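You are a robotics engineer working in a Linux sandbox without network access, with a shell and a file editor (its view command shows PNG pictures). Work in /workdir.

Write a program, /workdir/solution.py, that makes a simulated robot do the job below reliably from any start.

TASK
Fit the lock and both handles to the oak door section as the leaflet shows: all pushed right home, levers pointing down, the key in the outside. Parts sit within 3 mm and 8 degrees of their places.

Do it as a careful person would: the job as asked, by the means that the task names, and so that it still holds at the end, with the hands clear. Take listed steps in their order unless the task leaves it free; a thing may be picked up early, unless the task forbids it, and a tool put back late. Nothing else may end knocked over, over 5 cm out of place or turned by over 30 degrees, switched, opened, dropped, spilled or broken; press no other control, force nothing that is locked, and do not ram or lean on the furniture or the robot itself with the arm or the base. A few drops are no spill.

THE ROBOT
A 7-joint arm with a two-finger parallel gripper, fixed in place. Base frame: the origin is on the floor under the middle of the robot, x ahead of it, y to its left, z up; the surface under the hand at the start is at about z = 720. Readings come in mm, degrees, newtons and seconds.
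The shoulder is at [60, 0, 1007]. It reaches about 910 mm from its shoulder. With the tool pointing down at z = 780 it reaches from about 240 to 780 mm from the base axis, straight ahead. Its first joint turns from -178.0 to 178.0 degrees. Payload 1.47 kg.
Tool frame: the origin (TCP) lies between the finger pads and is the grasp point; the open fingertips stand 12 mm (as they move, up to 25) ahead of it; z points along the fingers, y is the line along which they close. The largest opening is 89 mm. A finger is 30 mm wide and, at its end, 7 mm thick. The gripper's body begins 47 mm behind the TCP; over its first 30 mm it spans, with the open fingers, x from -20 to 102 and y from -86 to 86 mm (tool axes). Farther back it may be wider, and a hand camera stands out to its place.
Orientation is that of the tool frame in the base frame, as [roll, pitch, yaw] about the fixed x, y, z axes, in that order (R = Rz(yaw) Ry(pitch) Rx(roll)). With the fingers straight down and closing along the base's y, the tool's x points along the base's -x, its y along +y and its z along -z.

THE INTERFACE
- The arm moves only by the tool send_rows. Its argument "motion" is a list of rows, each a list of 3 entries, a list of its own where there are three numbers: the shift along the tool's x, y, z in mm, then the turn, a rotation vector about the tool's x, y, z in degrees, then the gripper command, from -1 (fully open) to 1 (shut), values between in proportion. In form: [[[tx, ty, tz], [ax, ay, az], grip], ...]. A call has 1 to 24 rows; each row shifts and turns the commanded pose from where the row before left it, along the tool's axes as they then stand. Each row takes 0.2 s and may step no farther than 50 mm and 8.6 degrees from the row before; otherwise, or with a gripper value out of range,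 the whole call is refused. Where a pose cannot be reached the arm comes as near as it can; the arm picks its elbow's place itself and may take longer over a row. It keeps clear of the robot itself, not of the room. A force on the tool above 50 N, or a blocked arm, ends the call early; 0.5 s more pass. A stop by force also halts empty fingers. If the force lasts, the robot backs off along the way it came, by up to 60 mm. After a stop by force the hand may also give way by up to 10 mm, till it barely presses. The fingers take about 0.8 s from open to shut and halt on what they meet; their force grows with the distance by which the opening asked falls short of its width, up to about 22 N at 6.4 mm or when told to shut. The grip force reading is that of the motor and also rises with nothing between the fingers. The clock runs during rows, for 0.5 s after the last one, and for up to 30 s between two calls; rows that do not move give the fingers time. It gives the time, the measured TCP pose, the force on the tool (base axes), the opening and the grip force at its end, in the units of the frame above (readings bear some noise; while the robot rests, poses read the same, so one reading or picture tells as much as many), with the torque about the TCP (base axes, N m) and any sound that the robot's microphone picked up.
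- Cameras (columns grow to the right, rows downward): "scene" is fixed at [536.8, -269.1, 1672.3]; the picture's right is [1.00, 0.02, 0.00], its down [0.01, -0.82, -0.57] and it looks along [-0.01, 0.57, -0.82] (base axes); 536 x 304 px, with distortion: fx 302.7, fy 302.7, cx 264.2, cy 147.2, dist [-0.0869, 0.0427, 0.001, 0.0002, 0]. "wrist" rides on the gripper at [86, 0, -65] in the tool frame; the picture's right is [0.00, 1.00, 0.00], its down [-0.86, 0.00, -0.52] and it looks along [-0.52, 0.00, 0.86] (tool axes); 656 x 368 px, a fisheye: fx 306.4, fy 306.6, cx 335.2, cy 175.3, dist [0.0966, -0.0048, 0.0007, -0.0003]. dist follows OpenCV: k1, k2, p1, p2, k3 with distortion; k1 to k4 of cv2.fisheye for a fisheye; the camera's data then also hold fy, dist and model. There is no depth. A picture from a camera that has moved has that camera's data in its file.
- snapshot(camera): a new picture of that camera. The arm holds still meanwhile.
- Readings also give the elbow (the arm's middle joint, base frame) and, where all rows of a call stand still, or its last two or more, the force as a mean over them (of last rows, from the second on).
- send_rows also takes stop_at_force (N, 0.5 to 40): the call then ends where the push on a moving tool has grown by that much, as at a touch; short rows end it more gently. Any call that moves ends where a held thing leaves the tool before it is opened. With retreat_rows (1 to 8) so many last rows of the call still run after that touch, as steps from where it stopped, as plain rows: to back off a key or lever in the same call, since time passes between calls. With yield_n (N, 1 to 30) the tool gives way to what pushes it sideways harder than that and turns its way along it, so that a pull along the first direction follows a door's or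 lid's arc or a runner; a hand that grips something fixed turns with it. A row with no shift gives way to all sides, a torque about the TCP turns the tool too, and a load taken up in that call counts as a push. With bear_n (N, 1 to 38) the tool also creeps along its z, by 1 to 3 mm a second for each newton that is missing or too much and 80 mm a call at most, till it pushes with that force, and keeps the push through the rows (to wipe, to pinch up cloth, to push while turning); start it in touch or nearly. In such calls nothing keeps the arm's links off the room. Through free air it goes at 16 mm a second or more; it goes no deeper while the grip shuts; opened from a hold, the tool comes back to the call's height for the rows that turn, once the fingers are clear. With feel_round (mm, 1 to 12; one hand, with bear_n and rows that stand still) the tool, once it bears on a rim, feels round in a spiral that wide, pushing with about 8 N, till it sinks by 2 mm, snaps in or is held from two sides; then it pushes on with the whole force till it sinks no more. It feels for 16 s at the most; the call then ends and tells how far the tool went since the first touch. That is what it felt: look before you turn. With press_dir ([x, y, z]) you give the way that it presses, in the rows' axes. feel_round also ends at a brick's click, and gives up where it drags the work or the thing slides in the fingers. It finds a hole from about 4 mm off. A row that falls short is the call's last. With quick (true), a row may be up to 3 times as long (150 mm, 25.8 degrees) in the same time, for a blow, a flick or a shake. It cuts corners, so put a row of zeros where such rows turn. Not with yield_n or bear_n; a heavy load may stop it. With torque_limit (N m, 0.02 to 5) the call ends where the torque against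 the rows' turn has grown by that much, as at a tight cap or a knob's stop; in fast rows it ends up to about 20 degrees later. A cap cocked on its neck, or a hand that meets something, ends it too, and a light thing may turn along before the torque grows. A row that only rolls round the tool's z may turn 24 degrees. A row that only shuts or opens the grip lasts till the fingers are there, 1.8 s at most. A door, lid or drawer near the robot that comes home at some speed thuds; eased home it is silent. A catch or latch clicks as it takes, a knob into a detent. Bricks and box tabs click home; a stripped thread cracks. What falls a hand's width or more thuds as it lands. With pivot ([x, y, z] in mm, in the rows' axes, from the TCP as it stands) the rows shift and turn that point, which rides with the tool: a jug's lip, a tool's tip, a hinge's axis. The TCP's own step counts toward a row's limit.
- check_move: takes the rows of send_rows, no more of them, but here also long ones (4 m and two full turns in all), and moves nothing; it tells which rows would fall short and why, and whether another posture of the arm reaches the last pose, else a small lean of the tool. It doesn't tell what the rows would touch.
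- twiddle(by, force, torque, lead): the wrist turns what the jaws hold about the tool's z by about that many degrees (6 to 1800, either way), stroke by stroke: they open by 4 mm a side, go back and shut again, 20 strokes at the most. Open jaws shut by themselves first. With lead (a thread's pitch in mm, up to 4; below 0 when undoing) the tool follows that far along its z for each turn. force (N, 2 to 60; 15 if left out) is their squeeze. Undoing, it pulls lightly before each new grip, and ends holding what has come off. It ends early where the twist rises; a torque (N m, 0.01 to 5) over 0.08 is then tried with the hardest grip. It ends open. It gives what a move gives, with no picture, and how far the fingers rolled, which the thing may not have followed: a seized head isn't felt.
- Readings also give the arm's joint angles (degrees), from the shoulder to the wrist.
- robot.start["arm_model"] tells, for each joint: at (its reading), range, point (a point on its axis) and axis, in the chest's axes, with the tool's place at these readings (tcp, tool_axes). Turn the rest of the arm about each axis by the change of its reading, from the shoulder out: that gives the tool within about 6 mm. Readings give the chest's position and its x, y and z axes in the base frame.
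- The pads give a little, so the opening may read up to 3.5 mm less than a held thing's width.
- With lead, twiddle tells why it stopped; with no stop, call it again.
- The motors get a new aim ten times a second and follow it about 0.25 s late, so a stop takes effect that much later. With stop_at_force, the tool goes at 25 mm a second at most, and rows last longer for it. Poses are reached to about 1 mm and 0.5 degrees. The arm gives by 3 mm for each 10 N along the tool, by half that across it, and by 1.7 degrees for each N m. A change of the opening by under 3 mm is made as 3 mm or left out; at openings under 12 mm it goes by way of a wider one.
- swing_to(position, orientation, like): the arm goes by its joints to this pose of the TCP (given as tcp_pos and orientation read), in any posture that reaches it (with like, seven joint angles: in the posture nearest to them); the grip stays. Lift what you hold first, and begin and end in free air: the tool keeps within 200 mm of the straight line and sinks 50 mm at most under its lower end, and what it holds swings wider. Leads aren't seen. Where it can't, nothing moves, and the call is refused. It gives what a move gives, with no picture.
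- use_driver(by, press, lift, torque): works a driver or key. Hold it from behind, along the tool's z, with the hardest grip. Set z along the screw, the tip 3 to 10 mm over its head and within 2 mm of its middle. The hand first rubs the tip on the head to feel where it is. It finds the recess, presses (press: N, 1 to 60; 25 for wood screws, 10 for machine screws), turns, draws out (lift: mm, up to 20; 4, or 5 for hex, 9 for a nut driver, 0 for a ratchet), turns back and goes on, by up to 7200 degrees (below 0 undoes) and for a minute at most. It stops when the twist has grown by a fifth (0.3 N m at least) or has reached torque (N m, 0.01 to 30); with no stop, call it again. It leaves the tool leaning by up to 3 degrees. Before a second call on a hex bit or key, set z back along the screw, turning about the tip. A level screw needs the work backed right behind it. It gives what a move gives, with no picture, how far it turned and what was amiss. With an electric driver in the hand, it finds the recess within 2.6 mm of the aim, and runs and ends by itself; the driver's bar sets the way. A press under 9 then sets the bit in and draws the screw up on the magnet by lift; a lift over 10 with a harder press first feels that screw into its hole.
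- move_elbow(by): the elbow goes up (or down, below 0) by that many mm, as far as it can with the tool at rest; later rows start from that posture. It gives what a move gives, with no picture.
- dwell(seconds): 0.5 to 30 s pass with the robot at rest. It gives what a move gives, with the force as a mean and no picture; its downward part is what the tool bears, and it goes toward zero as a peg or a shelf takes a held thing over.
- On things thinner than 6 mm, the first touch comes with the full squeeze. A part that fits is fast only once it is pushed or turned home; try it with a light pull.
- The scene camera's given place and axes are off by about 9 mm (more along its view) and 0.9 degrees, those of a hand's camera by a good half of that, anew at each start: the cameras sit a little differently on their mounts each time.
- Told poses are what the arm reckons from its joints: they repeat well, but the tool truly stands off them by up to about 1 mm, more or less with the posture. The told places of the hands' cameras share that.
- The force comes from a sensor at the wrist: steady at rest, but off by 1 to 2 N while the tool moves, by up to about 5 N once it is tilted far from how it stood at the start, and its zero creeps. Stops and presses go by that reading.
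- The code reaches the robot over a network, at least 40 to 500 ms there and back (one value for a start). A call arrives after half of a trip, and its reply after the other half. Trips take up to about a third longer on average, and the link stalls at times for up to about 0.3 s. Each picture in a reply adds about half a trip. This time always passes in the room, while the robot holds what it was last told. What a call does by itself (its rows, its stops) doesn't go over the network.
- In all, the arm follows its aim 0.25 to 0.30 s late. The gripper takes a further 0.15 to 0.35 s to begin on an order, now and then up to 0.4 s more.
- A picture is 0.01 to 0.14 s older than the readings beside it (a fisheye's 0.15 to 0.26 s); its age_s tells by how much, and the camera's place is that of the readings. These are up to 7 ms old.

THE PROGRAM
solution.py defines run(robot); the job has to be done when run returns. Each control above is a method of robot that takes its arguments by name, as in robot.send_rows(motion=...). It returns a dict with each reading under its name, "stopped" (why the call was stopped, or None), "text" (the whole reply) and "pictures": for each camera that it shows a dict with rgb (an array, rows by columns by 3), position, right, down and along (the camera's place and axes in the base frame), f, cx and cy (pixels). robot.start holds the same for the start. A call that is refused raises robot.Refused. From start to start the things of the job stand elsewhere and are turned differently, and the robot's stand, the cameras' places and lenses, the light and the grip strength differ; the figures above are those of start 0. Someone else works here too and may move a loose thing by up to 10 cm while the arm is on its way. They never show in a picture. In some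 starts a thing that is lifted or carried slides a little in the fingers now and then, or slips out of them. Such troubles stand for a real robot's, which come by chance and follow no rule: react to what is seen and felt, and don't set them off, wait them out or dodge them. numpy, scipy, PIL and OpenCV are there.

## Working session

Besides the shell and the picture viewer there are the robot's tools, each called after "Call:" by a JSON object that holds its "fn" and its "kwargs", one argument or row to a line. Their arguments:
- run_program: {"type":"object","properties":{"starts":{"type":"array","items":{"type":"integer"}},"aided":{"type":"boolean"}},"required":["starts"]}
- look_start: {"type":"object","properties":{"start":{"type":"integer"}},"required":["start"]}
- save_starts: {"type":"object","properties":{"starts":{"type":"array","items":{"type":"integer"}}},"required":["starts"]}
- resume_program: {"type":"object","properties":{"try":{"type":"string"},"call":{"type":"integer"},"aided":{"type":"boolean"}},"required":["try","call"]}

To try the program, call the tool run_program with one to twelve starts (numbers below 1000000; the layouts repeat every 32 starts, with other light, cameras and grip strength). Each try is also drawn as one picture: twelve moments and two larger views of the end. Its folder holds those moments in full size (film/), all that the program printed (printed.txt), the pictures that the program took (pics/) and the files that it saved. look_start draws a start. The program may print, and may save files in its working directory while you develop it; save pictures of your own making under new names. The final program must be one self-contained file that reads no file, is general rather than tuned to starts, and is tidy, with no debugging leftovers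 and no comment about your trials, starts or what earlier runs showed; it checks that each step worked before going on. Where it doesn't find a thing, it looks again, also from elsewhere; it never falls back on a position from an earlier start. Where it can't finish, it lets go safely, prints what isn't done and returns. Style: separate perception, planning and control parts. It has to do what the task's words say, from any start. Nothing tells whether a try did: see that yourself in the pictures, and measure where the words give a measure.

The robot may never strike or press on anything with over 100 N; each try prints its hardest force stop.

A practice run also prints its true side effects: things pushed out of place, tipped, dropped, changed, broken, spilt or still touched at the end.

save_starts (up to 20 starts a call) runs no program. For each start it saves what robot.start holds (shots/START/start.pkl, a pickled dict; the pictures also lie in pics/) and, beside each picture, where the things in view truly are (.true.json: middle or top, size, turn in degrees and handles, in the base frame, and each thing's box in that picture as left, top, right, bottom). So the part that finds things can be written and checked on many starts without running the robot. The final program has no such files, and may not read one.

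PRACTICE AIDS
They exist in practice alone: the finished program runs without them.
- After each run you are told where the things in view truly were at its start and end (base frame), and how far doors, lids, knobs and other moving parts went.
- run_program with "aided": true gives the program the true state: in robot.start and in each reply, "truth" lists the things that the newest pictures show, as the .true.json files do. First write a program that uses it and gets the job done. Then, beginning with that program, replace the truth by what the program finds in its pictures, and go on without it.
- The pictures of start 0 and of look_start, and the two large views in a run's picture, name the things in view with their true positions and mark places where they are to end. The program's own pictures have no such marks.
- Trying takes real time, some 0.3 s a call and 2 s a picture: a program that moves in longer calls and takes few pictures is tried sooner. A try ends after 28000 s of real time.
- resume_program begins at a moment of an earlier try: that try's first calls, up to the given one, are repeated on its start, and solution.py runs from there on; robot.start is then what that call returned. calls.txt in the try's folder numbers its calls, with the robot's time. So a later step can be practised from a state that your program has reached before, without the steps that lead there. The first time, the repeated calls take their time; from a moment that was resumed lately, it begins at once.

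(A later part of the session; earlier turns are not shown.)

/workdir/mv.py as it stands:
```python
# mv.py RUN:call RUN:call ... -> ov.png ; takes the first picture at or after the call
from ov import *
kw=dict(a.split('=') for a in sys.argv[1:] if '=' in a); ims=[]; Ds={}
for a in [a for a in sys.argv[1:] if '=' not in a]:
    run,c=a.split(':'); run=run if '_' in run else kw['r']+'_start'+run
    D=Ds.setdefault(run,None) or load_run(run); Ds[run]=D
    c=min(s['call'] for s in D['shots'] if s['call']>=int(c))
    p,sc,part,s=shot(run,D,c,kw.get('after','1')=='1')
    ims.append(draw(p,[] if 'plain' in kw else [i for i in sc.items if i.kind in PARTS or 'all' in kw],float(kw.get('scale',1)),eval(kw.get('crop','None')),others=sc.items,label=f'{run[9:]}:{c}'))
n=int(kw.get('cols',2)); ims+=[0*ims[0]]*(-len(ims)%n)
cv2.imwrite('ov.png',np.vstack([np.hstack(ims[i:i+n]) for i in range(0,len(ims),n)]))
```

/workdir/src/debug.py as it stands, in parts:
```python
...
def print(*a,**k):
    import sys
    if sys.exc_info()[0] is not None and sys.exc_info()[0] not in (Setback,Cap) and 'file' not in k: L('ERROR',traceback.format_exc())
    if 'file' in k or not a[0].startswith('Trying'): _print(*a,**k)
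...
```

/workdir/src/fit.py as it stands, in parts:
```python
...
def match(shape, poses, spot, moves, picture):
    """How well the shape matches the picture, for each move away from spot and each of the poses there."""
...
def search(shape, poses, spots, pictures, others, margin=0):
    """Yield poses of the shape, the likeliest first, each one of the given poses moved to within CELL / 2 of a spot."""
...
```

View /workdir/ov.png

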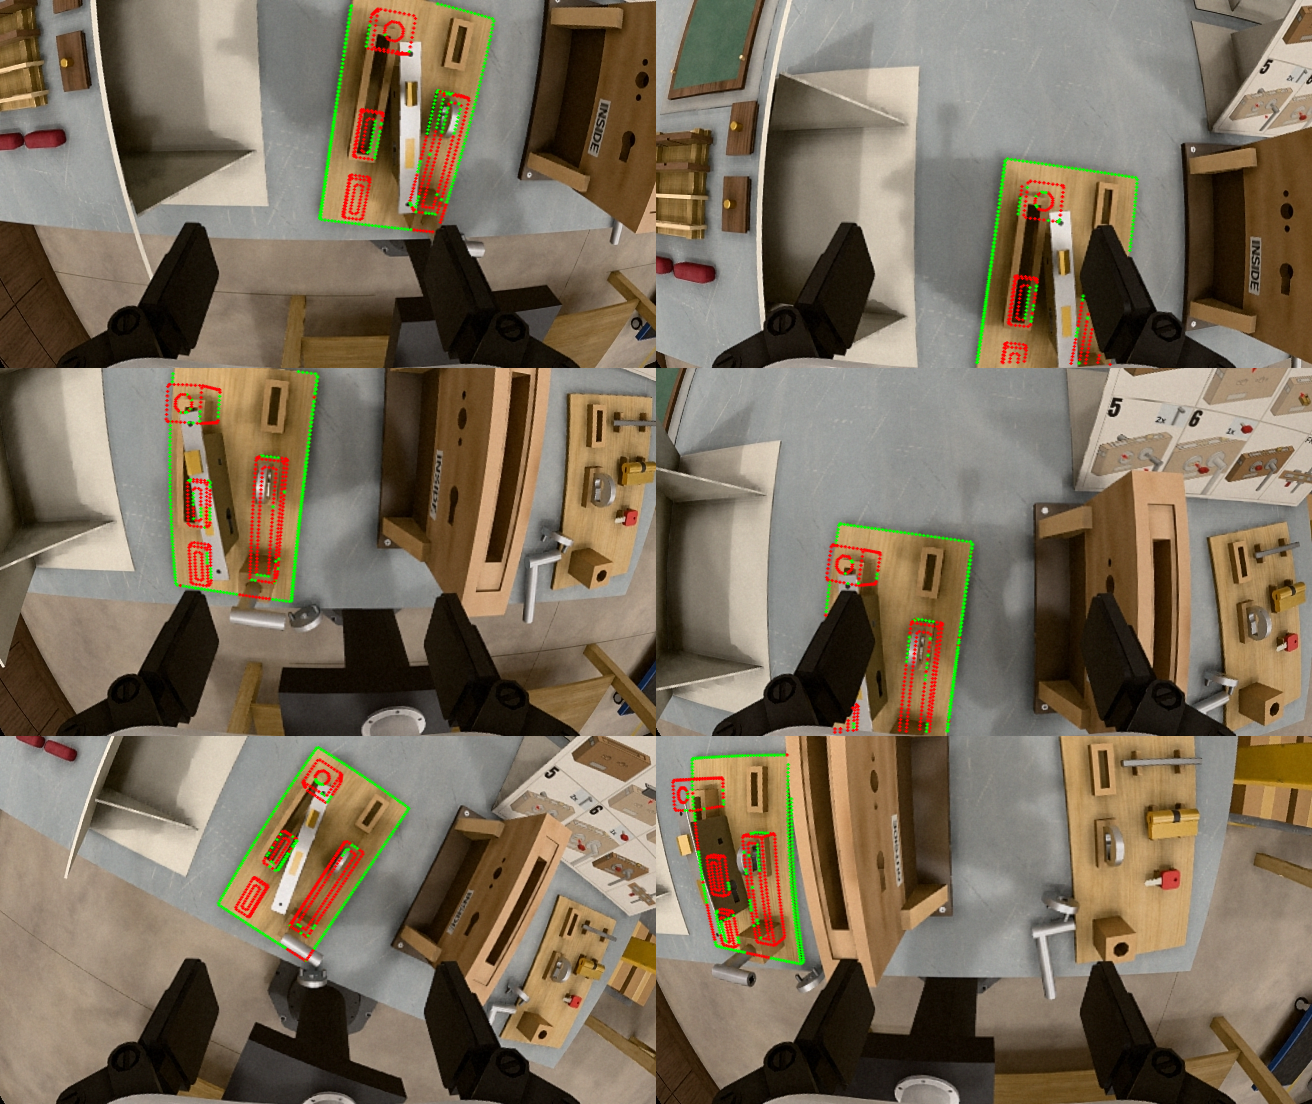

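```bash
cd /workdir; cat > t72.py <<'EOF'
import glob,re,sys
name=sys.argv[1]
for f in sorted(sum((glob.glob(f'runs/{p}_start*/log.txt') for p in sys.argv[2:]),[])):
    txt=open(f).read()
    for blk in re.split(r'(?m)^(?=\[\d+\] == )',txt):
        if not re.match(r'\[\d+\] == '+name,blk): continue
        pl=re.search(r'plan (st\S*.*?\]) c(\S+) take (\S+) \S+ leave (\S+)',blk)
        if not pl: continue
        leads=re.findall(r'lead (\S+) -> (\S+)',blk); sb=re.findall(r'SETBACK (.*)',blk)
        errs=re.findall(r'held \S+ w\S+ \[.*?\] err \[(.*?)\]',blk)
        print(f[5:-8],blk[:blk.index(']')+1],pl[1].replace(' ',' '),'c',pl[2],pl[3],pl[4],'leads',len(leads),leads[-1][1] if leads else '', 'slid',blk.count('SLID'),'err',errs[min(3,len(errs)-1)].split() if errs else '',[s[:25] for s in sb])
EOF
python3 t72.py lever 043 044 045 046 047 | sed 's/  */ /g' | cut -c1-170
```

```text
043_start5 [768] st[-95. 214. 124.] c 7.0 30/25 52/24 leads 1 1.2 slid 1 err ['-1.2', '-1.8', '-1.6'] []
045_start10 [3860] st[-159. 212. 123.] c 9.4 6/49 90/39 leads 0 slid 0 err ['-0.9', '0.4', '0.3'] ['the lever slipped from th']
045_start10 [3906] st[-159. 213. 122.] c 7.8 31/-21 59/-44 leads 1 0.6 slid 0 err ['-1.1', '0.3', '-0.'] []
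045_start10 [3950] st[-155. -340. 123.] c 8.8 29/6 60/105 leads 4 0.6 slid 0 err ['0.7', '-0.7', '-0.1'] []
045_start11 [925] st[-169. -307. 124.] c 7.8 32/-36 59/62 leads 0 slid 0 err ['there is no free way']
045_start11 [943] st[-113. 265. 124.] c 7.2 38/-132 52/112 leads 0 slid 1 err ['-1.4', '-0.7', '3.6'] ['the lever slipped from th']
045_start11 [988] st[249. 110. 9.] c 12.5 14/41 0/54 leads 1 -0.5 slid 1 err ['-1.7', '-2.3', '-5.8'] []
045_start13 [3824] st[-120. 219. 124.] c 7.8 31/44 59/53 leads 0 slid 0 err ['0.7', '-0.7', '2.1'] ['the lever slipped from th']
045_start13 [3894] st[-148. 268. 124.] c 6.7 37/-78 52/112 leads 8 0.1 slid 0 err ['-2.5', '26.2', '-0.1'] []
045_start15 [972] st[-157. -225. 124.] c 7.3 38/-136 52/-133 leads 0 slid 0 err ['-0.2', '-0.6', '0.1'] ['the lever slipped from th']
045_start15 [1094] st[ 22. 146. 123.] c 9.6 0/-71 90/-85 leads 3 1.7 slid 0 err ['-0.7', '-0.1', '1.4'] []
045_start17 [4116] st[ -51. -145. 9.] c 13.5 6/97 0/-145 leads 0 slid 0 err ['0.7', '-0.6', '1.5'] ['the lever slipped from th']
045_start17 [4159] st[ -51. -145. 9.] c 13.7 0/85 0/-145 leads 1 3.4 slid 0 err ['-0.4', '0.1', '2.8'] []
045_start17 [4194] st[-145. -320. 124.] c 10.0 0/35 90/6 leads 2 1.1 slid 0 err ['-0.8', '-0.9', '-0.3'] []
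045_start17 [4232] st[-42. 227. 123.] c 7.1 45/25 45/-159 leads 0 slid 0 err ['-0.9', '-1.4', '-0.8'] ['the lever slipped from th']
045_start17 [4334] st[-218. -126. 10.] c 10.9 0/161 0/-136 leads 1 -0.1 slid 0 err ['-0.1', '-1.2', '-0.1'] []
045_start17 [4414] st[-42. 227. 123.] c 7.2 38/-135 52/22 leads 1 0.8 slid 1 err ['0.1', '-0.2', '0.3'] []
045_start17 [4542] st[-182. -236. 124.] c 10.3 10/-149 80/-19 leads 0 slid 0 err ['-0.3', '-0.9', '0.8'] ['the lever slipped from th']
045_start17 [4583] st[-203. -182. 10.] c 12.8 15/129 15/39 leads 0 slid 0 err ['-0.3', '-0.9', '0.3'] ['the lever slipped from th']
045_start17 [4614] st[-48. 301. 123.] c 8.1 39/-64 52/-65 leads 2 0.9 slid 1 err ['0.', '0.2', '-0.'] []
045_start18 [814] st[-147. 249. 124.] c 9.7 0/69 90/-159 leads 0 slid 0 err ['0.4', '-0.2', '-0.4'] ['the lever slipped from th']
045_start18 [863] st[-127. -297. 124.] c 7.2 38/12 52/66 leads 2 0.9 slid 0 err ['-0.5', '-0.', '0.4'] []
045_start20 [911] st[-184. 173. 123.] c 10.3 8/174 90/-7 leads 0 slid 0 err ['-1.5', '-0.6', '1.5'] ['the lever slipped from th']
045_start20 [956] st[-133. -291. 123.] c 9.7 0/-60 90/-15 leads 1 0.6 slid 0 err ['0.3', '-0.3', '0.3'] []
045_start20 [996] st[-86. -72. 9.] c 13.6 0/-2 0/-27 leads 1 0.5 slid 1 err ['-0.5', '-0.1', '-0.3'] []
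045_start20 [1029] st[-176. 165. 123.] c 9.5 0/152 90/-4 leads 8 2.0 slid 0 err ['-1.5', '0.7', '0.3'] []
045_start21 [2851] st[-160. 194. 124.] c 14.0 5/-168 100/40 leads 18 56.1 slid 2 err ['-3.3', '5.2', '0.2'] ['the lever does not go in', 'there is no free way']
045_start21 [2985] st[-146. -281. 122.] c 10.2 29/96 60/129 leads 36 57.6 slid 1 err ['1.6', '2.6', '0.8'] ['the lever does not go in']
045_start21 [3224] st[-160. 194. 123.] c 7.8 31/-91 59/-53 leads 0 slid 0 err ['0.', '0.', '1.5'] ['the lever slipped from th']
045_start21 [3273] st[-160. 192. 124.] c 7.8 31/-91 59/-53 leads 0 slid 1 err ['-0.8', '-0.6', '3.1'] ['the lever slipped from th']
045_start21 [3323] st[-161. 194. 123.] c 7.2 38/-105 52/-54 leads 0 slid 0 err ['0.8', '-1.5', '1.4'] ['the lever slipped from th']
045_start21 [3371] st[-193. 252. 123.] c 9.8 29/59 75/-2 leads 2 2.4 slid 0 err ['-0.3', '1.1', '1.6'] []
045_start21 [3454] st[-138. 285. 124.] c 8.1 31/21 59/-54 leads 7 19.4 slid 4 err ['0.4', '1.2', '2.1'] ['the lever does not go in']
047_start13 [613] st[ -69. -193. 9.] c 13.3 15/44 15/-71 leads 1 -0.1 slid 0 err ['-0.2', '-1.9', '0.7'] []
047_start13 [649] st[-120. 218. 123.] c 7.8 31/-71 59/53 leads 16 48.8 slid 9 err ['1.', '2.3', '-41.7'] ['there is no free way']
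047_start13 [756] st[-185. -243. 124.] c 8.3 29/-24 59/-89 leads 1 -2.3 slid 2 err ['-1.', '-1.6', '-43.5'] ['the lever has moved far i']
047_start13 [844] st[-194. -253. 123.] c 7.8 31/-127 59/-90 leads 1 0.7 slid 0 err ['1.', '-1.2', '1.5'] []
047_start15 [771] st[-180. -235. 123.] c 7.3 38/-137 52/-103 leads 1 0.9 slid 1 err ['1.4', '0.6', '0.4'] []
047_start22 [889] st[-126. 187. 123.] c 9.4 7/-54 90/-78 leads 8 2.9 slid 0 err ['0.1', '1.2', '0.9'] []
047_start22 [960] st[-165. -188. 123.] c 6.4 51/104 45/41 leads 1 1.3 slid 0 err ['1.4', '-0.4', '0.5'] []
047_start23 [688] st[ -96. -219. 124.] c 14.8 32/-23 99/12 leads 1 0.8 slid 1 err ['-0.2', '-1.3', '0.1'] []
047_start23 [726] st[-74. 290. 124.] c 7.3 38/-19 52/113 leads 2 0.6 slid 1 err ['0.9', '0.2', '0.3'] []
047_start24 [538] st[-118. -126. 9.] c 11.8 10/84 0/30 leads 1 1.3 slid 0 err ['0.1', '-0.4', '1.6'] []
047_start24 [569] st[-28. 181. 123.] c 7.3 38/-107 52/23 leads 1 40.3 slid 1 err ['-0.2', '-0.6', '0.4'] ['the lever has moved far i']
047_start24 [628] st[-129. -312. 124.] c 7.3 38/-150 52/57 leads 2 1.7 slid 0 err ['-0.7', '-0.2', '0.4'] []
047_start24 [763] st[-29. 182. 123.] c 7.8 31/-23 59/23 leads 2 1.2 slid 0 err ['-0.2', '-0.2', '0.1'] []
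047_start25 [519] st[-120. -318. 124.] c 14.3 6/-135 100/167 leads 0 slid 0 err ['0.8', '0.2', '0.4'] ['the lever slipped from th']
047_start25 [568] st[ -99. -306. 123.] c 9.5 0/21 90/118 leads 1 0.9 slid 0 err ['-1.4', '-0.1', '0.7'] []
047_start25 [689] st[-120. -318. 124.] c 10.4 9/117 90/-141 leads 1 0.5 slid 0 err ['-0.7', '-0.7', '0.4'] []
047_start27 [512] st[-129. 223. 123.] c 7.5 38/36 52/-37 leads 1 1.3 slid 0 err ['-0.6', '0.8', '0.4'] []
047_start27 [558] st[-126. -252. 123.] c 9.6 0/37 90/-30 leads 1 0.4 slid 0 err ['-0.6', '-0.9', '0.2'] []
047_start28 [507] st[-138. -231. 123.] c 7.3 38/38 52/-156 leads 0 slid 0 err ['the lever is not where it']
047_start28 [527] st[-27. 224. 123.] c 7.6 30/29 59/-15 leads 0 slid 0 err ['the hand met something on']
047_start28 [574] st[-106. -311. 124.] c 9.7 0/31 90/-33 leads 1 0.9 slid 0 err ['-0.2', '-0.3', '0.6'] []
047_start28 [693] st[-62. 229. 123.] c 10.5 9/30 90/-63 leads 1 1.5 slid 0 err ['-1.1', '1.2', '0.5'] []
047_start29 [811] st[-126. -269. 123.] c 9.7 0/-93 90/-3 leads 24 1.1 slid 3 err ['-1.6', '-0.2', '-0.5'] ['the lever does not go in']
047_start29 [946] st[-184. -238. 124.] c 7.2 38/146 52/-34 leads 1 1.2 slid 0 err ['0.2', '0.1', '0.4'] []
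047_start29 [1046] st[ 5. 268. 123.] c 10.6 15/70 90/-154 leads 2 2.1 slid 2 err ['-0.6', '0.2', '4.'] ['there is no free way']
047_start29 [1098] st[ 2. 195. 123.] c 7.3 38/92 52/15 leads 1 1.1 slid 1 err ['-0.1', '0.3', '0.5'] []
047_start29 [1272] st[-149. -270. 122.] c 7.2 38/-26 52/-154 leads 40 58.9 slid 7 err ['2.2', '0.2', '-0.3'] ['the lever does not go in']
047_start29 [1487] st[-52. 271. 123.] c 7.2 38/-9 52/15 leads 1 0.7 slid 0 err ['0.7', '-0.5', '0.3'] []
047_start30 [634] st[-132. -251. 124.] c 7.3 38/-161 52/76 leads 1 1.5 slid 0 err ['-1.', '0.6', '0.6'] []
```

```bash
cd /workdir; W=150 ./lg 047_start29 1272 1345 'confirm\|anchor\|reg '
```

```text
[1272]  inspect 4 keyhol1 0.55 -0.3(0.3) lock0 0.62 -0.2(0.3) lever0 0.53 -0.5(0.8) rose1 0.53 -0.4(-0.4) cylind0 0.61 1.1(1.3) spindl0 0.45 -0.3(-0.1
[1272] == lever at [-151.  151.    9.] clock 2740 cpu 433 wall 3556
[1280]  review 3 lever 0.41 d0.3/0 2s
[1280]   tumbled lever 3 0.41 e1 5s
[1280]  plan st[-149. -270.  122.] c7.2 take 38/-26 1.2 leave 52/-154 0.0 sh0 2s
[1287]  review 2  0s
[1300]  held 0.39 w18.7 [ 0.   0.5  1.   0.1  0.5 -0.3] err [ 3.  -1.2  1.9]  
[1302]  held 0.45 w18.7 [ 0.3 -0.6 -2.2  0.1 -0.6 -0.3] err [ 0.3 -0.5  1.2]  
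[1302]  picked F [ 0.2 -0.1 -1.6]
[1302]  carry st[-149. -270.  122.] c1.4 take - leave 52/-153 0.0 sh0
[1306]  held 0.49 w18.7 [ 3.6  0.2 -1.  -0.2  0.3 -4.2] err [ 1.9  0.1 -0.4] SLID 
[1306]   aim [-0.1  0.   0.1] [ 0.  -0.  -0.1]
[1308]  held 0.52 w18.7 [ 0.1  0.1 -0.  -0.   0.3 -0.1] err [ 2.2  0.2 -0.3]  
[1308]   aim [0.1 0.1 0.4] [ 0.  0. -0.]
[1310]   lead 51.0 -> 57.2 F [-0.  -0.1 -0.1] off [0.1 0.1 0.4]
[1311]   lead 59.7 -> 58.9 F [ 0.1 -0.1 -2.2] off [0.1 0.1 0.4]
[1312]  held 0.48 w18.7 [ 0.   0.  -0.   0.   0.1 -0. ] err [1.8 0.4 0. ]  
[1314]   lead 46.9 -> 56.7 F [-0.  -0.7 -0.5] off [-0.6  0.2  0.4]
[1316]  held 0.50 w18.7 [ 0.1  0.  -0.   0.   1.2 -0.1] err [ 2.7 -1.   0.2] SLID 
[1318]   lead 47.2 -> 56.9 F [ 0.3 -0.  -0.3] off [-0.6 -0.4  0.4]
[1320]  held 0.53 w18.7 [ 0.1 -0.  -0.  -0.3  0.5 -0.2] err [ 3.9 -0.2 -0.5] SLID 
[1322]   lead 47.3 -> 57.2 F [ 0.1 -0.3 -0.2] off [ 0.7 -0.7  0.4]
[1324]  held 0.51 w18.7 [ 0.   0.  -0.1 -0.2 -0.1 -0. ] err [ 3.6  0.3 -0.6]  
[1326]   lead 47.4 -> 57.4 F [-0.1 -0.1 -0.2] off [-0.1 -1.2  0.4]
[1328]  held 0.52 w18.7 [ 0.1 -0.  -0.1 -0.7  0.1 -0.4] err [3.8 1.2 0.7] SLID 
[1330]   lead 47.5 -> 57.6 F [ 0.1 -0.1 -0.3] off [0.2 0.2 0.4]
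[1332]  held 0.48 w18.7 [ 0.1  0.  -0.1 -0.1  0.1 -0.1] err [4.3 1.  0.4]  
[1334]   lead 48.5 -> 57.9 F [ 0.  -0.  -0.6] off [ 0.1 -0.5  0.4]
[1336]  held 0.44 w18.7 [-0.   0.  -0.  -0.1  0.  -0. ] err [3.2 0.7 0.4]  
[1338]   lead 48.3 -> 57.9 F [-0.5 -0.1 -0.4] off [ 0.1 -0.5  0.4]
[1339]   lead 60.4 -> 59.5 F [-0.2 -0.2 -2.2] off [ 0.1 -0.5  0.4]
[1340]  held 0.51 w18.7 [ 0.  -0.   0.1  0.   1.1 -0. ] err [ 4.8  0.6 -0.2] SLID 
[1342]   lead 47.5 -> 57.6 F [ 0.  -0.  -0.4] off [-1.3 -0.2  0.4]
[1344]  held 0.46 w18.7 [-0.1  0.  -0.1 -0.1  0.2  0.1] err [5.2 0.4 0.3]  
```

```bash
cd /workdir; python3 mv.py r=047 29:1302 29:1306 29:1308 29:1344 scale=2.2 "crop=(180,30,480,300)" all=1; cp ov.png a.png;  python3 mv.py r=047 29:1302 29:1306 29:1308 29:1344 scale=2.2 "crop=(180,30,480,300)" plain=1
```

```text
(no output)
```

View /workdir/a.png

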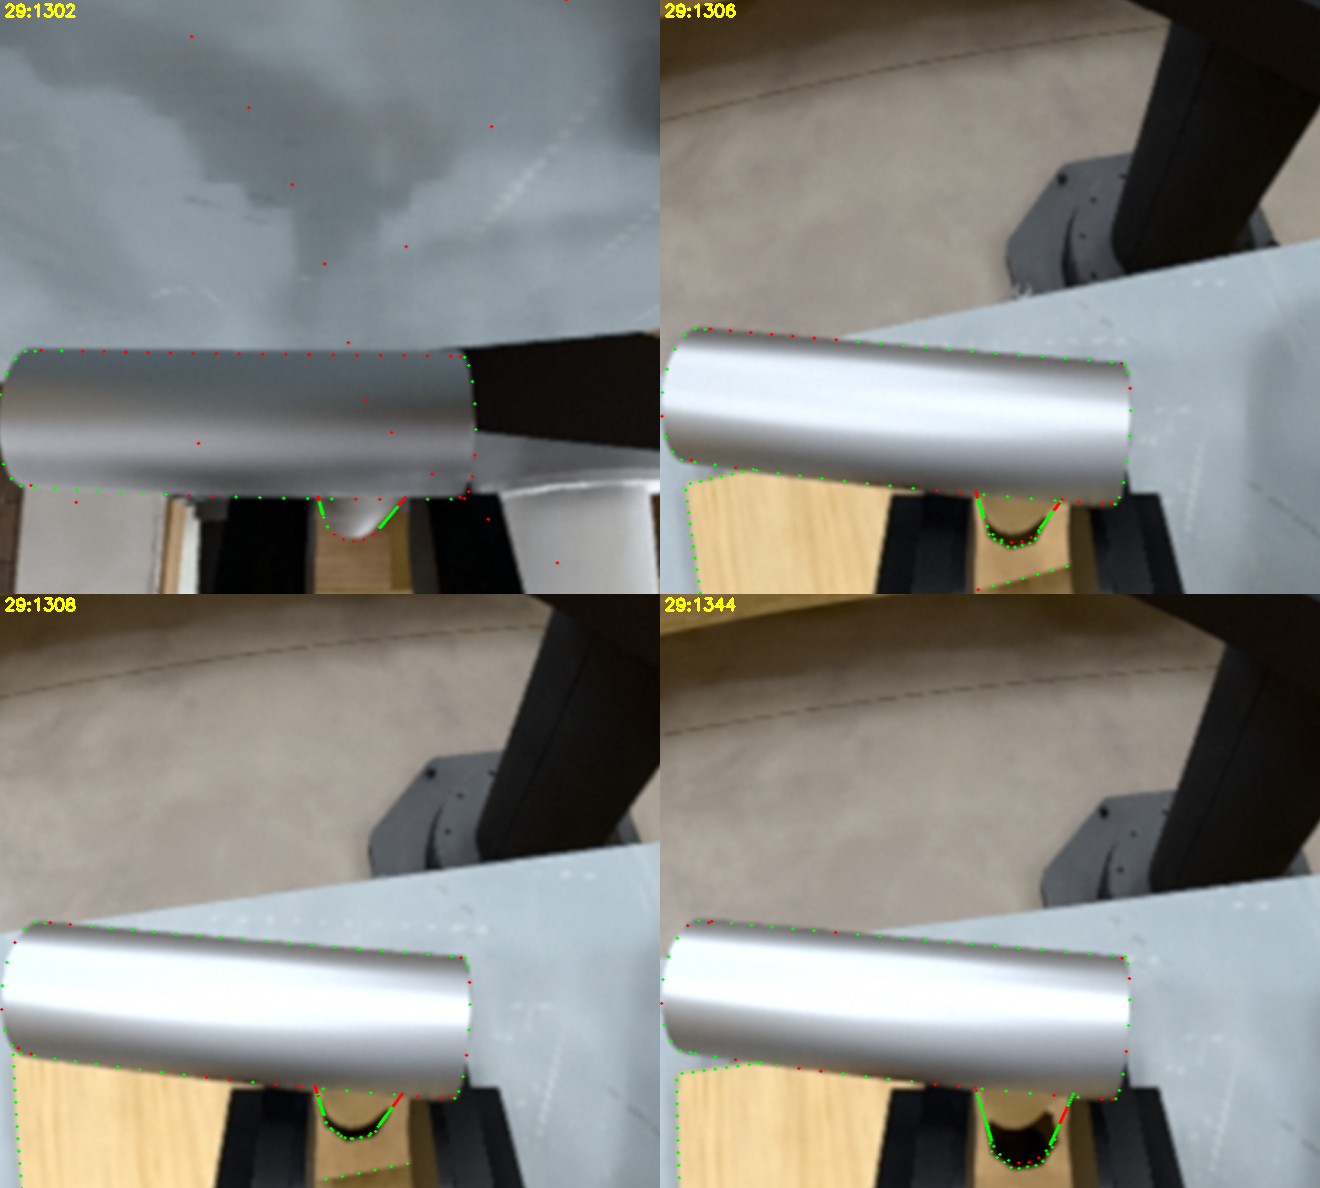

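```bash
cd /workdir; W=170 ./lg 047_start29 1046 1100 'confirm\|anchor\|reg '; echo ...; W=170 ./lg 047_start29 1487 1720 'confirm\|anchor\|reg \|touch' | head -90
```

```text
[1046]  review 7 cylind 0.60 d0.9/0 leafle 0.72 d2.2/1 key 0.68 d2.8/1 0s
[1046]  found lever 0.50 [  49. -119.   20.] up[-1.   0.2 -0.1] e1 11s
[1046]  inspect 4 keyhol1 0.54 -0.5(-0.4) lock0 0.63 -0.1(0.3) rose1 0.58 -0.0(0.3) cylind0 0.57 1.2(1.3) spindl0 0.52 -0.7(-0.9) keyhol0 0.50 -0.1(-0.0) rose0 0.60 0.3(0
[1046] == lever at [  49. -119.   20.] clock 2219 cpu 362 wall 3005
[1053]  review 3 lever 0.49 d1.1/3 3s
[1053]  plan st[  5. 268. 123.] c10.6 take 15/70 1.1 leave 90/-154 0.0 sh0 6s
[1060]  review 2 lock b 0.63 d1.0/0 0s
[1074]  held 0.41 w18.7 [ 0.1  0.2 -0.1 -0.2  0.1 -0.3] err [-0.2 -0.4  0.2]  
[1076]  held 0.47 w18.7 [-0.3 -0.   0.1 -0.1  0.2  0.8] err [ 0.7 -0.6  0.5]  
[1076]  picked F [ 0.6  0.2 -1.5]
[1076]  carry st[  5. 268. 123.] c6.1 take - leave 91/138 0.0 sh0
[1076]  route None 2s q [ 24.8  44.7   2.1  78.4   0.9  71.8 -71.1]
[1076] SETBACK there is no free way
[1077]  held 0.47 w18.7 [ 0.  0. -0. -0.  0.  0.] err [ 0.7 -0.6  0.5]  
[1077]  parking st[-92. 164.   9.] c0.4 take - leave 1/-26 0.4 sh0 0s
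[1081]  held 0.28 w18.7 [-1.2  0.1 -0.6  0.1  2.4 -0.6] err [-0.6  0.2  4. ] SLID 
[1081]   aim [0. 0. 0.] [-0. -0.  0.]
[1082]   lead 5.0 -> 7.5 F [ 0.  -0.6 -1.2] off [0. 0. 0.]
[1083]  held 0.32 w18.7 [-1.6  0.1  0.9 -0.3 -1.8  5.6] err [ 0.2 -0.5  0.3] SLID 
[1083]   aim [ 0. -0.  0.] [ 0. -0. -0.]
[1085]   lead -6.0 -> 2.1 F [ 0.2 -0.6 -1.2] off [ 0. -0.  0.]
[1098]  inspect 4 keyhol1 0.53 -0.4(-0.4) lock0 0.63 -0.1(0.3) rose1 0.59 0.0(0.3) cylind0 0.57 1.2(1.3) spindl0 0.53 -0.8(-0.9) keyhol0 0.49 0.1(-0.0) rose0 0.59 0.4(0.0
[1098] == lever at [-150.  330.   10.] clock 2353 cpu 380 wall 3113
...
[1487]  inspect 4 keyhol1 0.53 -0.2(0.3) lock0 0.62 -0.2(0.3) lever0 0.54 -0.6(0.8) rose1 0.55 -0.2(-0.4) cylind0 0.59 1.0(1.3) spindl0 0.44 -0.0(-0.1) keyhol0 0.50 -0.3(
[1487] == lever at [-180.  327.   28.] clock 3136 cpu 462 wall 3991
[1496]  review 3 lock b 0.61 d0.4/0 lever 0.49 d25.4/32 3s
[1496]   tumbled lever 1 0.48 e1 3s
[1496]  plan st[-52. 271. 123.] c7.2 take 38/-9 1.2 leave 52/15 0.0 sh0 1s
[1502]  review 2 lock b 0.64 d0.4/0 0s
[1515]  held 0.41 w18.7 [-0.1  0.  -0.2 -0.2  0.3  0. ] err [ 0.8 -0.7  1.5]  
[1517]  held 0.32 w18.7 [ 0.3 -0.   0.3  0.6  0.1 -0.2] err [ 0.2 -0.7  1.6]  
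[1517]  picked F [-0.4 -0.3 -1.9]
[1517]  carry st[-52. 270. 123.] c1.4 take - leave 52/16 0.0 sh0
[1520]  held 0.55 w18.7 [ 0.8  0.1  0.2 -0.1 -0.5 -0.7] err [ 0.  -1.2 -0.2]  
[1520]   aim [-0.2 -0.4  0.1] [ 0. -0.  0.]
[1522]  held 0.58 w18.7 [-0.   0.  -0.1  0.   0.   0.2] err [ 0.7 -0.5  0.3]  
[1522]   aim [-0.  -0.1  0. ] [-0.  -0.1  0.1]
[1526]   lead -1.5 -> 0.7 F [-0.5 -0.6  0.5] off [-0.  -0.1  0. ]
[1530] == lever at [-35. 247.  71.] clock 3251 cpu 474 wall 4087
[1540]  review 3 lock b 0.61 d0.6/0 lever 0.57 d1.0/0 2s
[1540]   tumbled lever 10 0.30 e6 12s
[1540]  plan HOME1 c0.0 take 0/-76 0.0 leave 2/89 0.0 sh0 2s
[1551]  held 0.45 w18.7 [-0.2 -0.2 -0.2 -0.4  0.1 -0. ] err [ 0.5 -0.4  0.9]  
[1553]  held 0.45 w18.7 [-0.   0.1 -0.   0.1 -0.1 -0.1] err [ 0.3 -1.1  0.6]  
[1553]  picked F [ 0.3 -0.2 -1.3]
[1553]  carry HOME1 c0.0 take - leave 2/89 0.0 sh0
[1556]  held 0.47 w18.7 [ 0.  -0.1  0.1  0.   0.1  0.1] err [0.2 0.9 0.6]  
[1569]  held 0.37 w18.7 [-0.1 -0.8  0.7 -0.  -1.2  0.3] err [-0.5  1.6  1.4] SLID 
[1569]   aim [-0.  -0.1 -0.3] [0.1 0.  0.1]
[1571]  held 0.32 w18.7 [ 0.1  0.  -0.  -0.  -0.  -0. ] err [-1.   1.2  1.6]  
[1571]   aim [ 0.4  0.  -0.2] [0.1 0.  0. ]
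[1574]  held 0.50 w18.7 [ 0.2 -1.   0.1 -0.8  1.3 -0.1] err [0.  2.8 2.3] SLID 
[1586]  held 0.37 w18.7 [ 0.6  2.  -0.4  1.4 -1.  -0.4] err [-1.5 -0.4  0.2] SLID 
[1586]   aim [-0.2 -0.5 -0.2] [ 0.1  0.  -0. ]
[1588]  held 0.35 w18.7 [ 0.1  0.2 -0.1  0.1  0.1 -0.1] err [-1.2 -0.3  1. ]  
[1588]   aim [ 0.4 -0.1  0.1] [0.1 0.  0.1]
[1591]  held 0.52 w18.7 [-0.6 -2.6  0.5 -1.9  0.8  0.4] err [-0.5  3.7  2.5] SLID 
[1603]  held 0.35 w18.7 [-0.1  2.  -0.3  1.6 -1.   0.1] err [-0.8  0.7  0.2] SLID 
[1603]   aim [ 0.5 -0.2 -0.4] [0.  0.  0.1]
[1605]  held 0.33 w18.7 [ 0.1 -0.   0.  -0.   0.  -0.1] err [-1.1 -0.1  1.6]  
[1605]   aim [0.8 0.  0.1] [0.1 0.1 0. ]
[1608]  held 0.51 w18.7 [-0.  -1.7  0.4 -1.2  1.   0. ] err [-0.6  3.4  2. ] SLID 
[1619]  held 0.37 w18.7 [ 0.6  1.9 -0.3  1.3 -0.8 -0.5] err [-1.4  0.2  0.7] SLID 
[1619]   aim [ 0.4 -0.4 -0. ] [ 0.1 -0.   0.1]
[1621]  held 0.36 w18.7 [ 0.1  0.4 -0.2  0.2 -0.  -0.1] err [-1.4 -0.   0.8]  
[1621]   aim [ 0.8 -0.1  0. ] [0.1 0.  0.1]
[1622] SETBACK the lever doesn't stay put in the fingers
[1623]  held 0.38 w18.7 [ 0.1 -0.3  0.1 -0.2  0.  -0.1] err [-1.3  0.5  0.6]  
[1623]  parking st[ -99. -200.  122.] c0.0 take - leave 1/-108 0.0 sh0 0s
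[1628]  held 0.39 w18.7 [-0.1 -2.1 -1.5 -0.3  0.7 -0.1] err [-1.9 -1.8  3.2] SLID 
[1628]   aim [-0.4 -0.   0.3] [ 0.1  0.  -0. ]
[1630]  held 0.41 w18.7 [ 0.1  0.   0.1  0.1  0.  -0.1] err [-1.8 -1.8  3.6]  
[1630]   aim [-0.3 -0.   0.5] [ 0.2  0.  -0. ]
[1632]   lead 51.0 -> 61.2 F [ 0.3 -0.3  0.3] off [-0.3 -0.   0.5]
[1634]  held 0.42 w18.7 [ 0. -0.  0.  0.  0. -0.] err [-2.2 -2.2  3.8]  
[1638]   lead -1.5 -> 5.0 F [-0.  -0.3  0.4] off [ 0.1 -0.6  0.5]
[1639]   lead 7.5 -> 6.6 F [-0.3 -0.1 -1.5] off [ 0.1 -0.6  0.5]
[1640]  held 0.38 w18.7 [ 0.  -0.   0.1  0.   0.  -0. ] err [-1.5 -1.6  3.6]  
[1642]   lead -1.5 -> 5.1 F [-0.4 -0.4  0.5] off [-0.6  0.6  0.5]
[1644]  held 0.38 w18.7 [ 0.  -0.   0.1  0.   0.  -0. ] err [-1.9 -2.1  4.3]  
[1646]   lead -1.5 -> 5.3 F [0.1 0.  0.4] off [-0.9  1.1  0.5]
[1648]  held 0.38 w18.7 [ 0.1 -0.   0.  -0.   0.  -0.1] err [-2.6 -2.2  3.9]  
[1650]   lead -1.5 -> 5.4 F [0.1 0.1 0.8] off [-1.   1.7  0.5]
[1652]  held 0.38 w18.7 [-0.1  0.1 -0.9 -0.7  0.   0.1] err [-2.3 -1.9  3. ]  
[1654]   lead -1.5 -> 4.8 F [-0.  -0.3  0.1] off [-1.1  2.3  0.5]
[1656]  held 0.35 w18.7 [-0.4  0.2 -0.5 -0.3 -0.   0.3] err [-2.6 -2.7  3.4]  
[1658]   lead -1.5 -> 4.8 F [ 0.2 -0.2  0.6] off [-0.6  2.6  0.5]
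[1660]  held 0.38 w18.7 [-0.3  0.2 -0.7 -0.4 -0.   0.2] err [-3.1 -1.9  3. ]  
[1662]   lead -1.5 -> 4.3 F [0.1 0.3 0.4] off [-0.1  2.9  0.5]
[1664]  held 0.38 w18.7 [ 0.5 -0.6  2.   1.4  0.1 -0.5] err [-2.1 -2.2  3.6]  
[1666]   lead -1.5 -> 5.0 F [ 0.6 -0.2  0.1] off [0.  3.5 0.5]
[1668]  held 0.38 w18.7 [ 0.  0.  0.  0.  0. -0.] err [-2.3 -1.7  4.3]  
[1672]  held 0.38 w18.7 [ 0.  -0.   0.  -0.  -0.  -0.1] err [-1.7 -1.4  4. ]  
[1672]   aim [2.4 3.9 0.8] [ 0.2  0.1 -1. ]
[1674]  held 0.40 w18.7 [ 0. -0.  0. -0. -0. -0.] err [-1.6 -1.5  3.8]  
[1674]   aim [2.3 3.9 0.7] [ 0.2  0.1 -1. ]
[1678]   lead -1.5 -> 5.1 F [ 0.5 -0.1  0.1] off [2.3 3.9 0.7]
[1680]  held 0.40 w18.7 [ 0. -0.  0. -0. -0. -0.] err [-2.3 -1.7  4.4]  
[1682]   lead -1.5 -> 5.3 F [ 0.5 -0.2  0.4] off [2.6 3.3 0.7]
[1684]  held 0.40 w18.7 [-0.  0. -0. -0.  0.  0.] err [-2.1 -1.2  4.4]  
[1686]   lead -1.5 -> 4.7 F [ 0.6 -0.1  0.3] off [1.9 4.5 0.7]
[1688]  held 0.41 w18.7 [-0.  -0.1  0.1  0.1  0.   0. ] err [-2.4 -1.3  4.6]  
[1690]   lead -1.5 -> 5.1 F [0.2 0.1 0.6] off [2.9 4.3 0.7]
[1692]  held 0.39 w18.7 [-0.6  0.6 -2.3 -1.5 -0.1  0.5] err [-2.7 -1.5  2.9]  
[1694]   lead -1.5 -> 4.1 F [ 0.4 -0.1  0.1] off [3.3 4.8 0.7]
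[1696]  held 0.38 w18.7 [ 0.1 -0.1  0.4  0.3  0.  -0.1] err [-2.8 -1.9  2.7]  
[1698]   lead -1.5 -> 4.6 F [0.6 0.1 0. ] off [3.8 5.  0.7]
[1700]  held 0.40 w18.7 [ 0.4 -0.6  1.9  1.2  0.1 -0.4] err [-1.9 -1.6  4.6]  
[1702]   lead -1.5 -> 5.1 F [0.7 0.  0.5] off [2.6 4.2 0.7]
[1704]  held 0.40 w18.7 [-0. -0.  0. -0. -0.  0.] err [-2.  -2.   4.6]  
[1706]   lead -1.5 -> 5.3 F [ 0.8 -0.1 -0.1] off [2.1 4.  0.7]
[1708]  held 0.41 w18.7 [ 0.   0.1  0.   0.  -0.  -0. ] err [-1.7 -1.4  4.4]  
[1710]   lead -1.5 -> 5.2 F [ 0.5 -0.2  0.3] off [2.7 4.3 0.7]
```

```bash
cd /workdir; python3 mv.py r=047 29:1553 29:1556 29:1569 29:1574 29:1586 29:1591 scale=2 "crop=(220,90,450,368)" cols=3; cp ov.png a.png;  python3 mv.py r=047 29:1553 29:1556 29:1569 29:1574 29:1586 29:1591 scale=2 "crop=(220,90,450,368)" cols=3 plain=1
```

```text
(no output)
```

View /workdir/a.png

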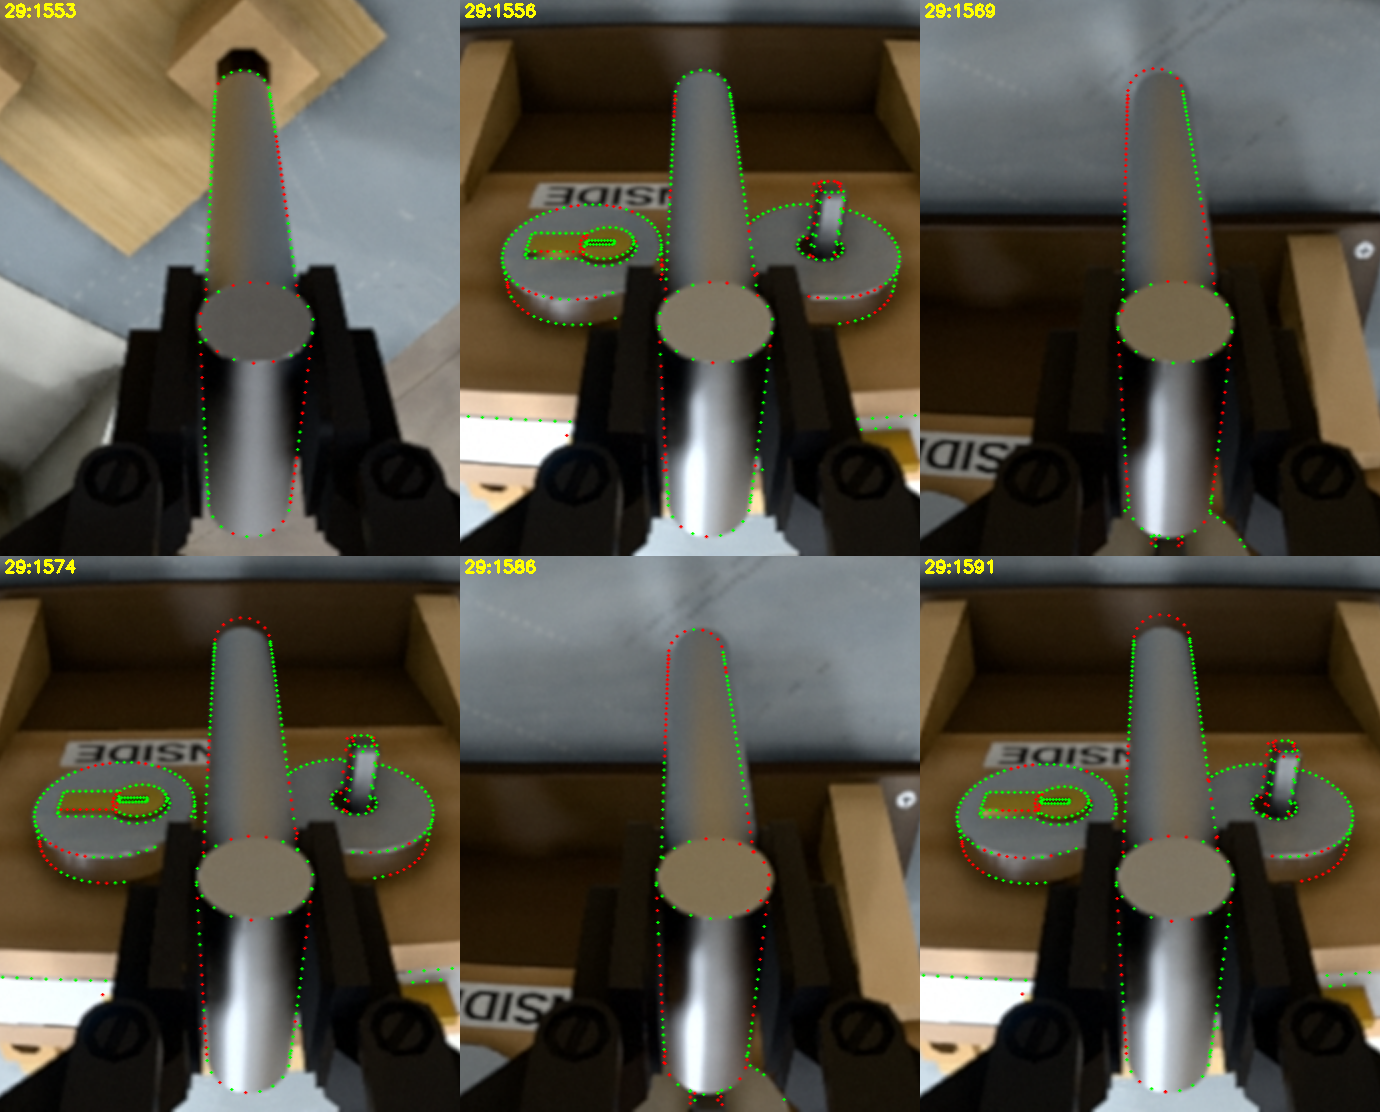

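```bash
cd /workdir; grep -l "Load(" t*.py; for f in $(grep -l "Load(" t*.py | tail -2); do echo "# $f"; cat $f; done; cat src/shape.py | sed -n 1,200p | grep -n "def \|class "; du -sh runs; df -h . | tail -1
```

```text
13:def rectangle(a0, a1, b0, b1):
17:def arc(centre, radius, start=0.0, end=360.0, count=241):
22:def lift(sketch, height, plane):
26:def dotted(corners, spacing):
37:class Solid:
40:    def __init__(self, sketch, low, high, plane):
53:    def outline(self):
57:    def distance(self, points):
61:    def hides(self, eye, rays, slack=0.25):
69:class Shape:
72:    def __init__(self, spacing=5.0):
77:    def tint(self, colour, start, end, count=8):
82:    def line(self, corners, spacing=None):
87:    def mark(self, sketch, height, plane=ALONG_Z, spacing=None):
91:    def prism(self, sketch, low, high, plane=ALONG_Z, edges=True):
97:    def box(self, x0, x1, y0, y1, z0, z1, edges=True):
100:    def rod(self, centre, radius, low, high, plane, rims=(True, True)):
109:    def outline(self):
113:    def centre(self):
117:    def radius(self):
121:    def spheres(self):
125:    def ledges(self):
133:    def edges(self, eye):
146:    def template(self, view, count=64):
155:    def hides(self, eye, points):
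164:    def distance(self, points, limit):
171:class Thing:
174:    def __init__(self, shape, T):
178:    def centre(self):
181:    def hides(self, eye, points):
185:    def distance(self, points, limit):
188:    def clearance(self, other, limit):
6.3G	runs
/dev/vda        252G  7.8G   74G  10% /
```

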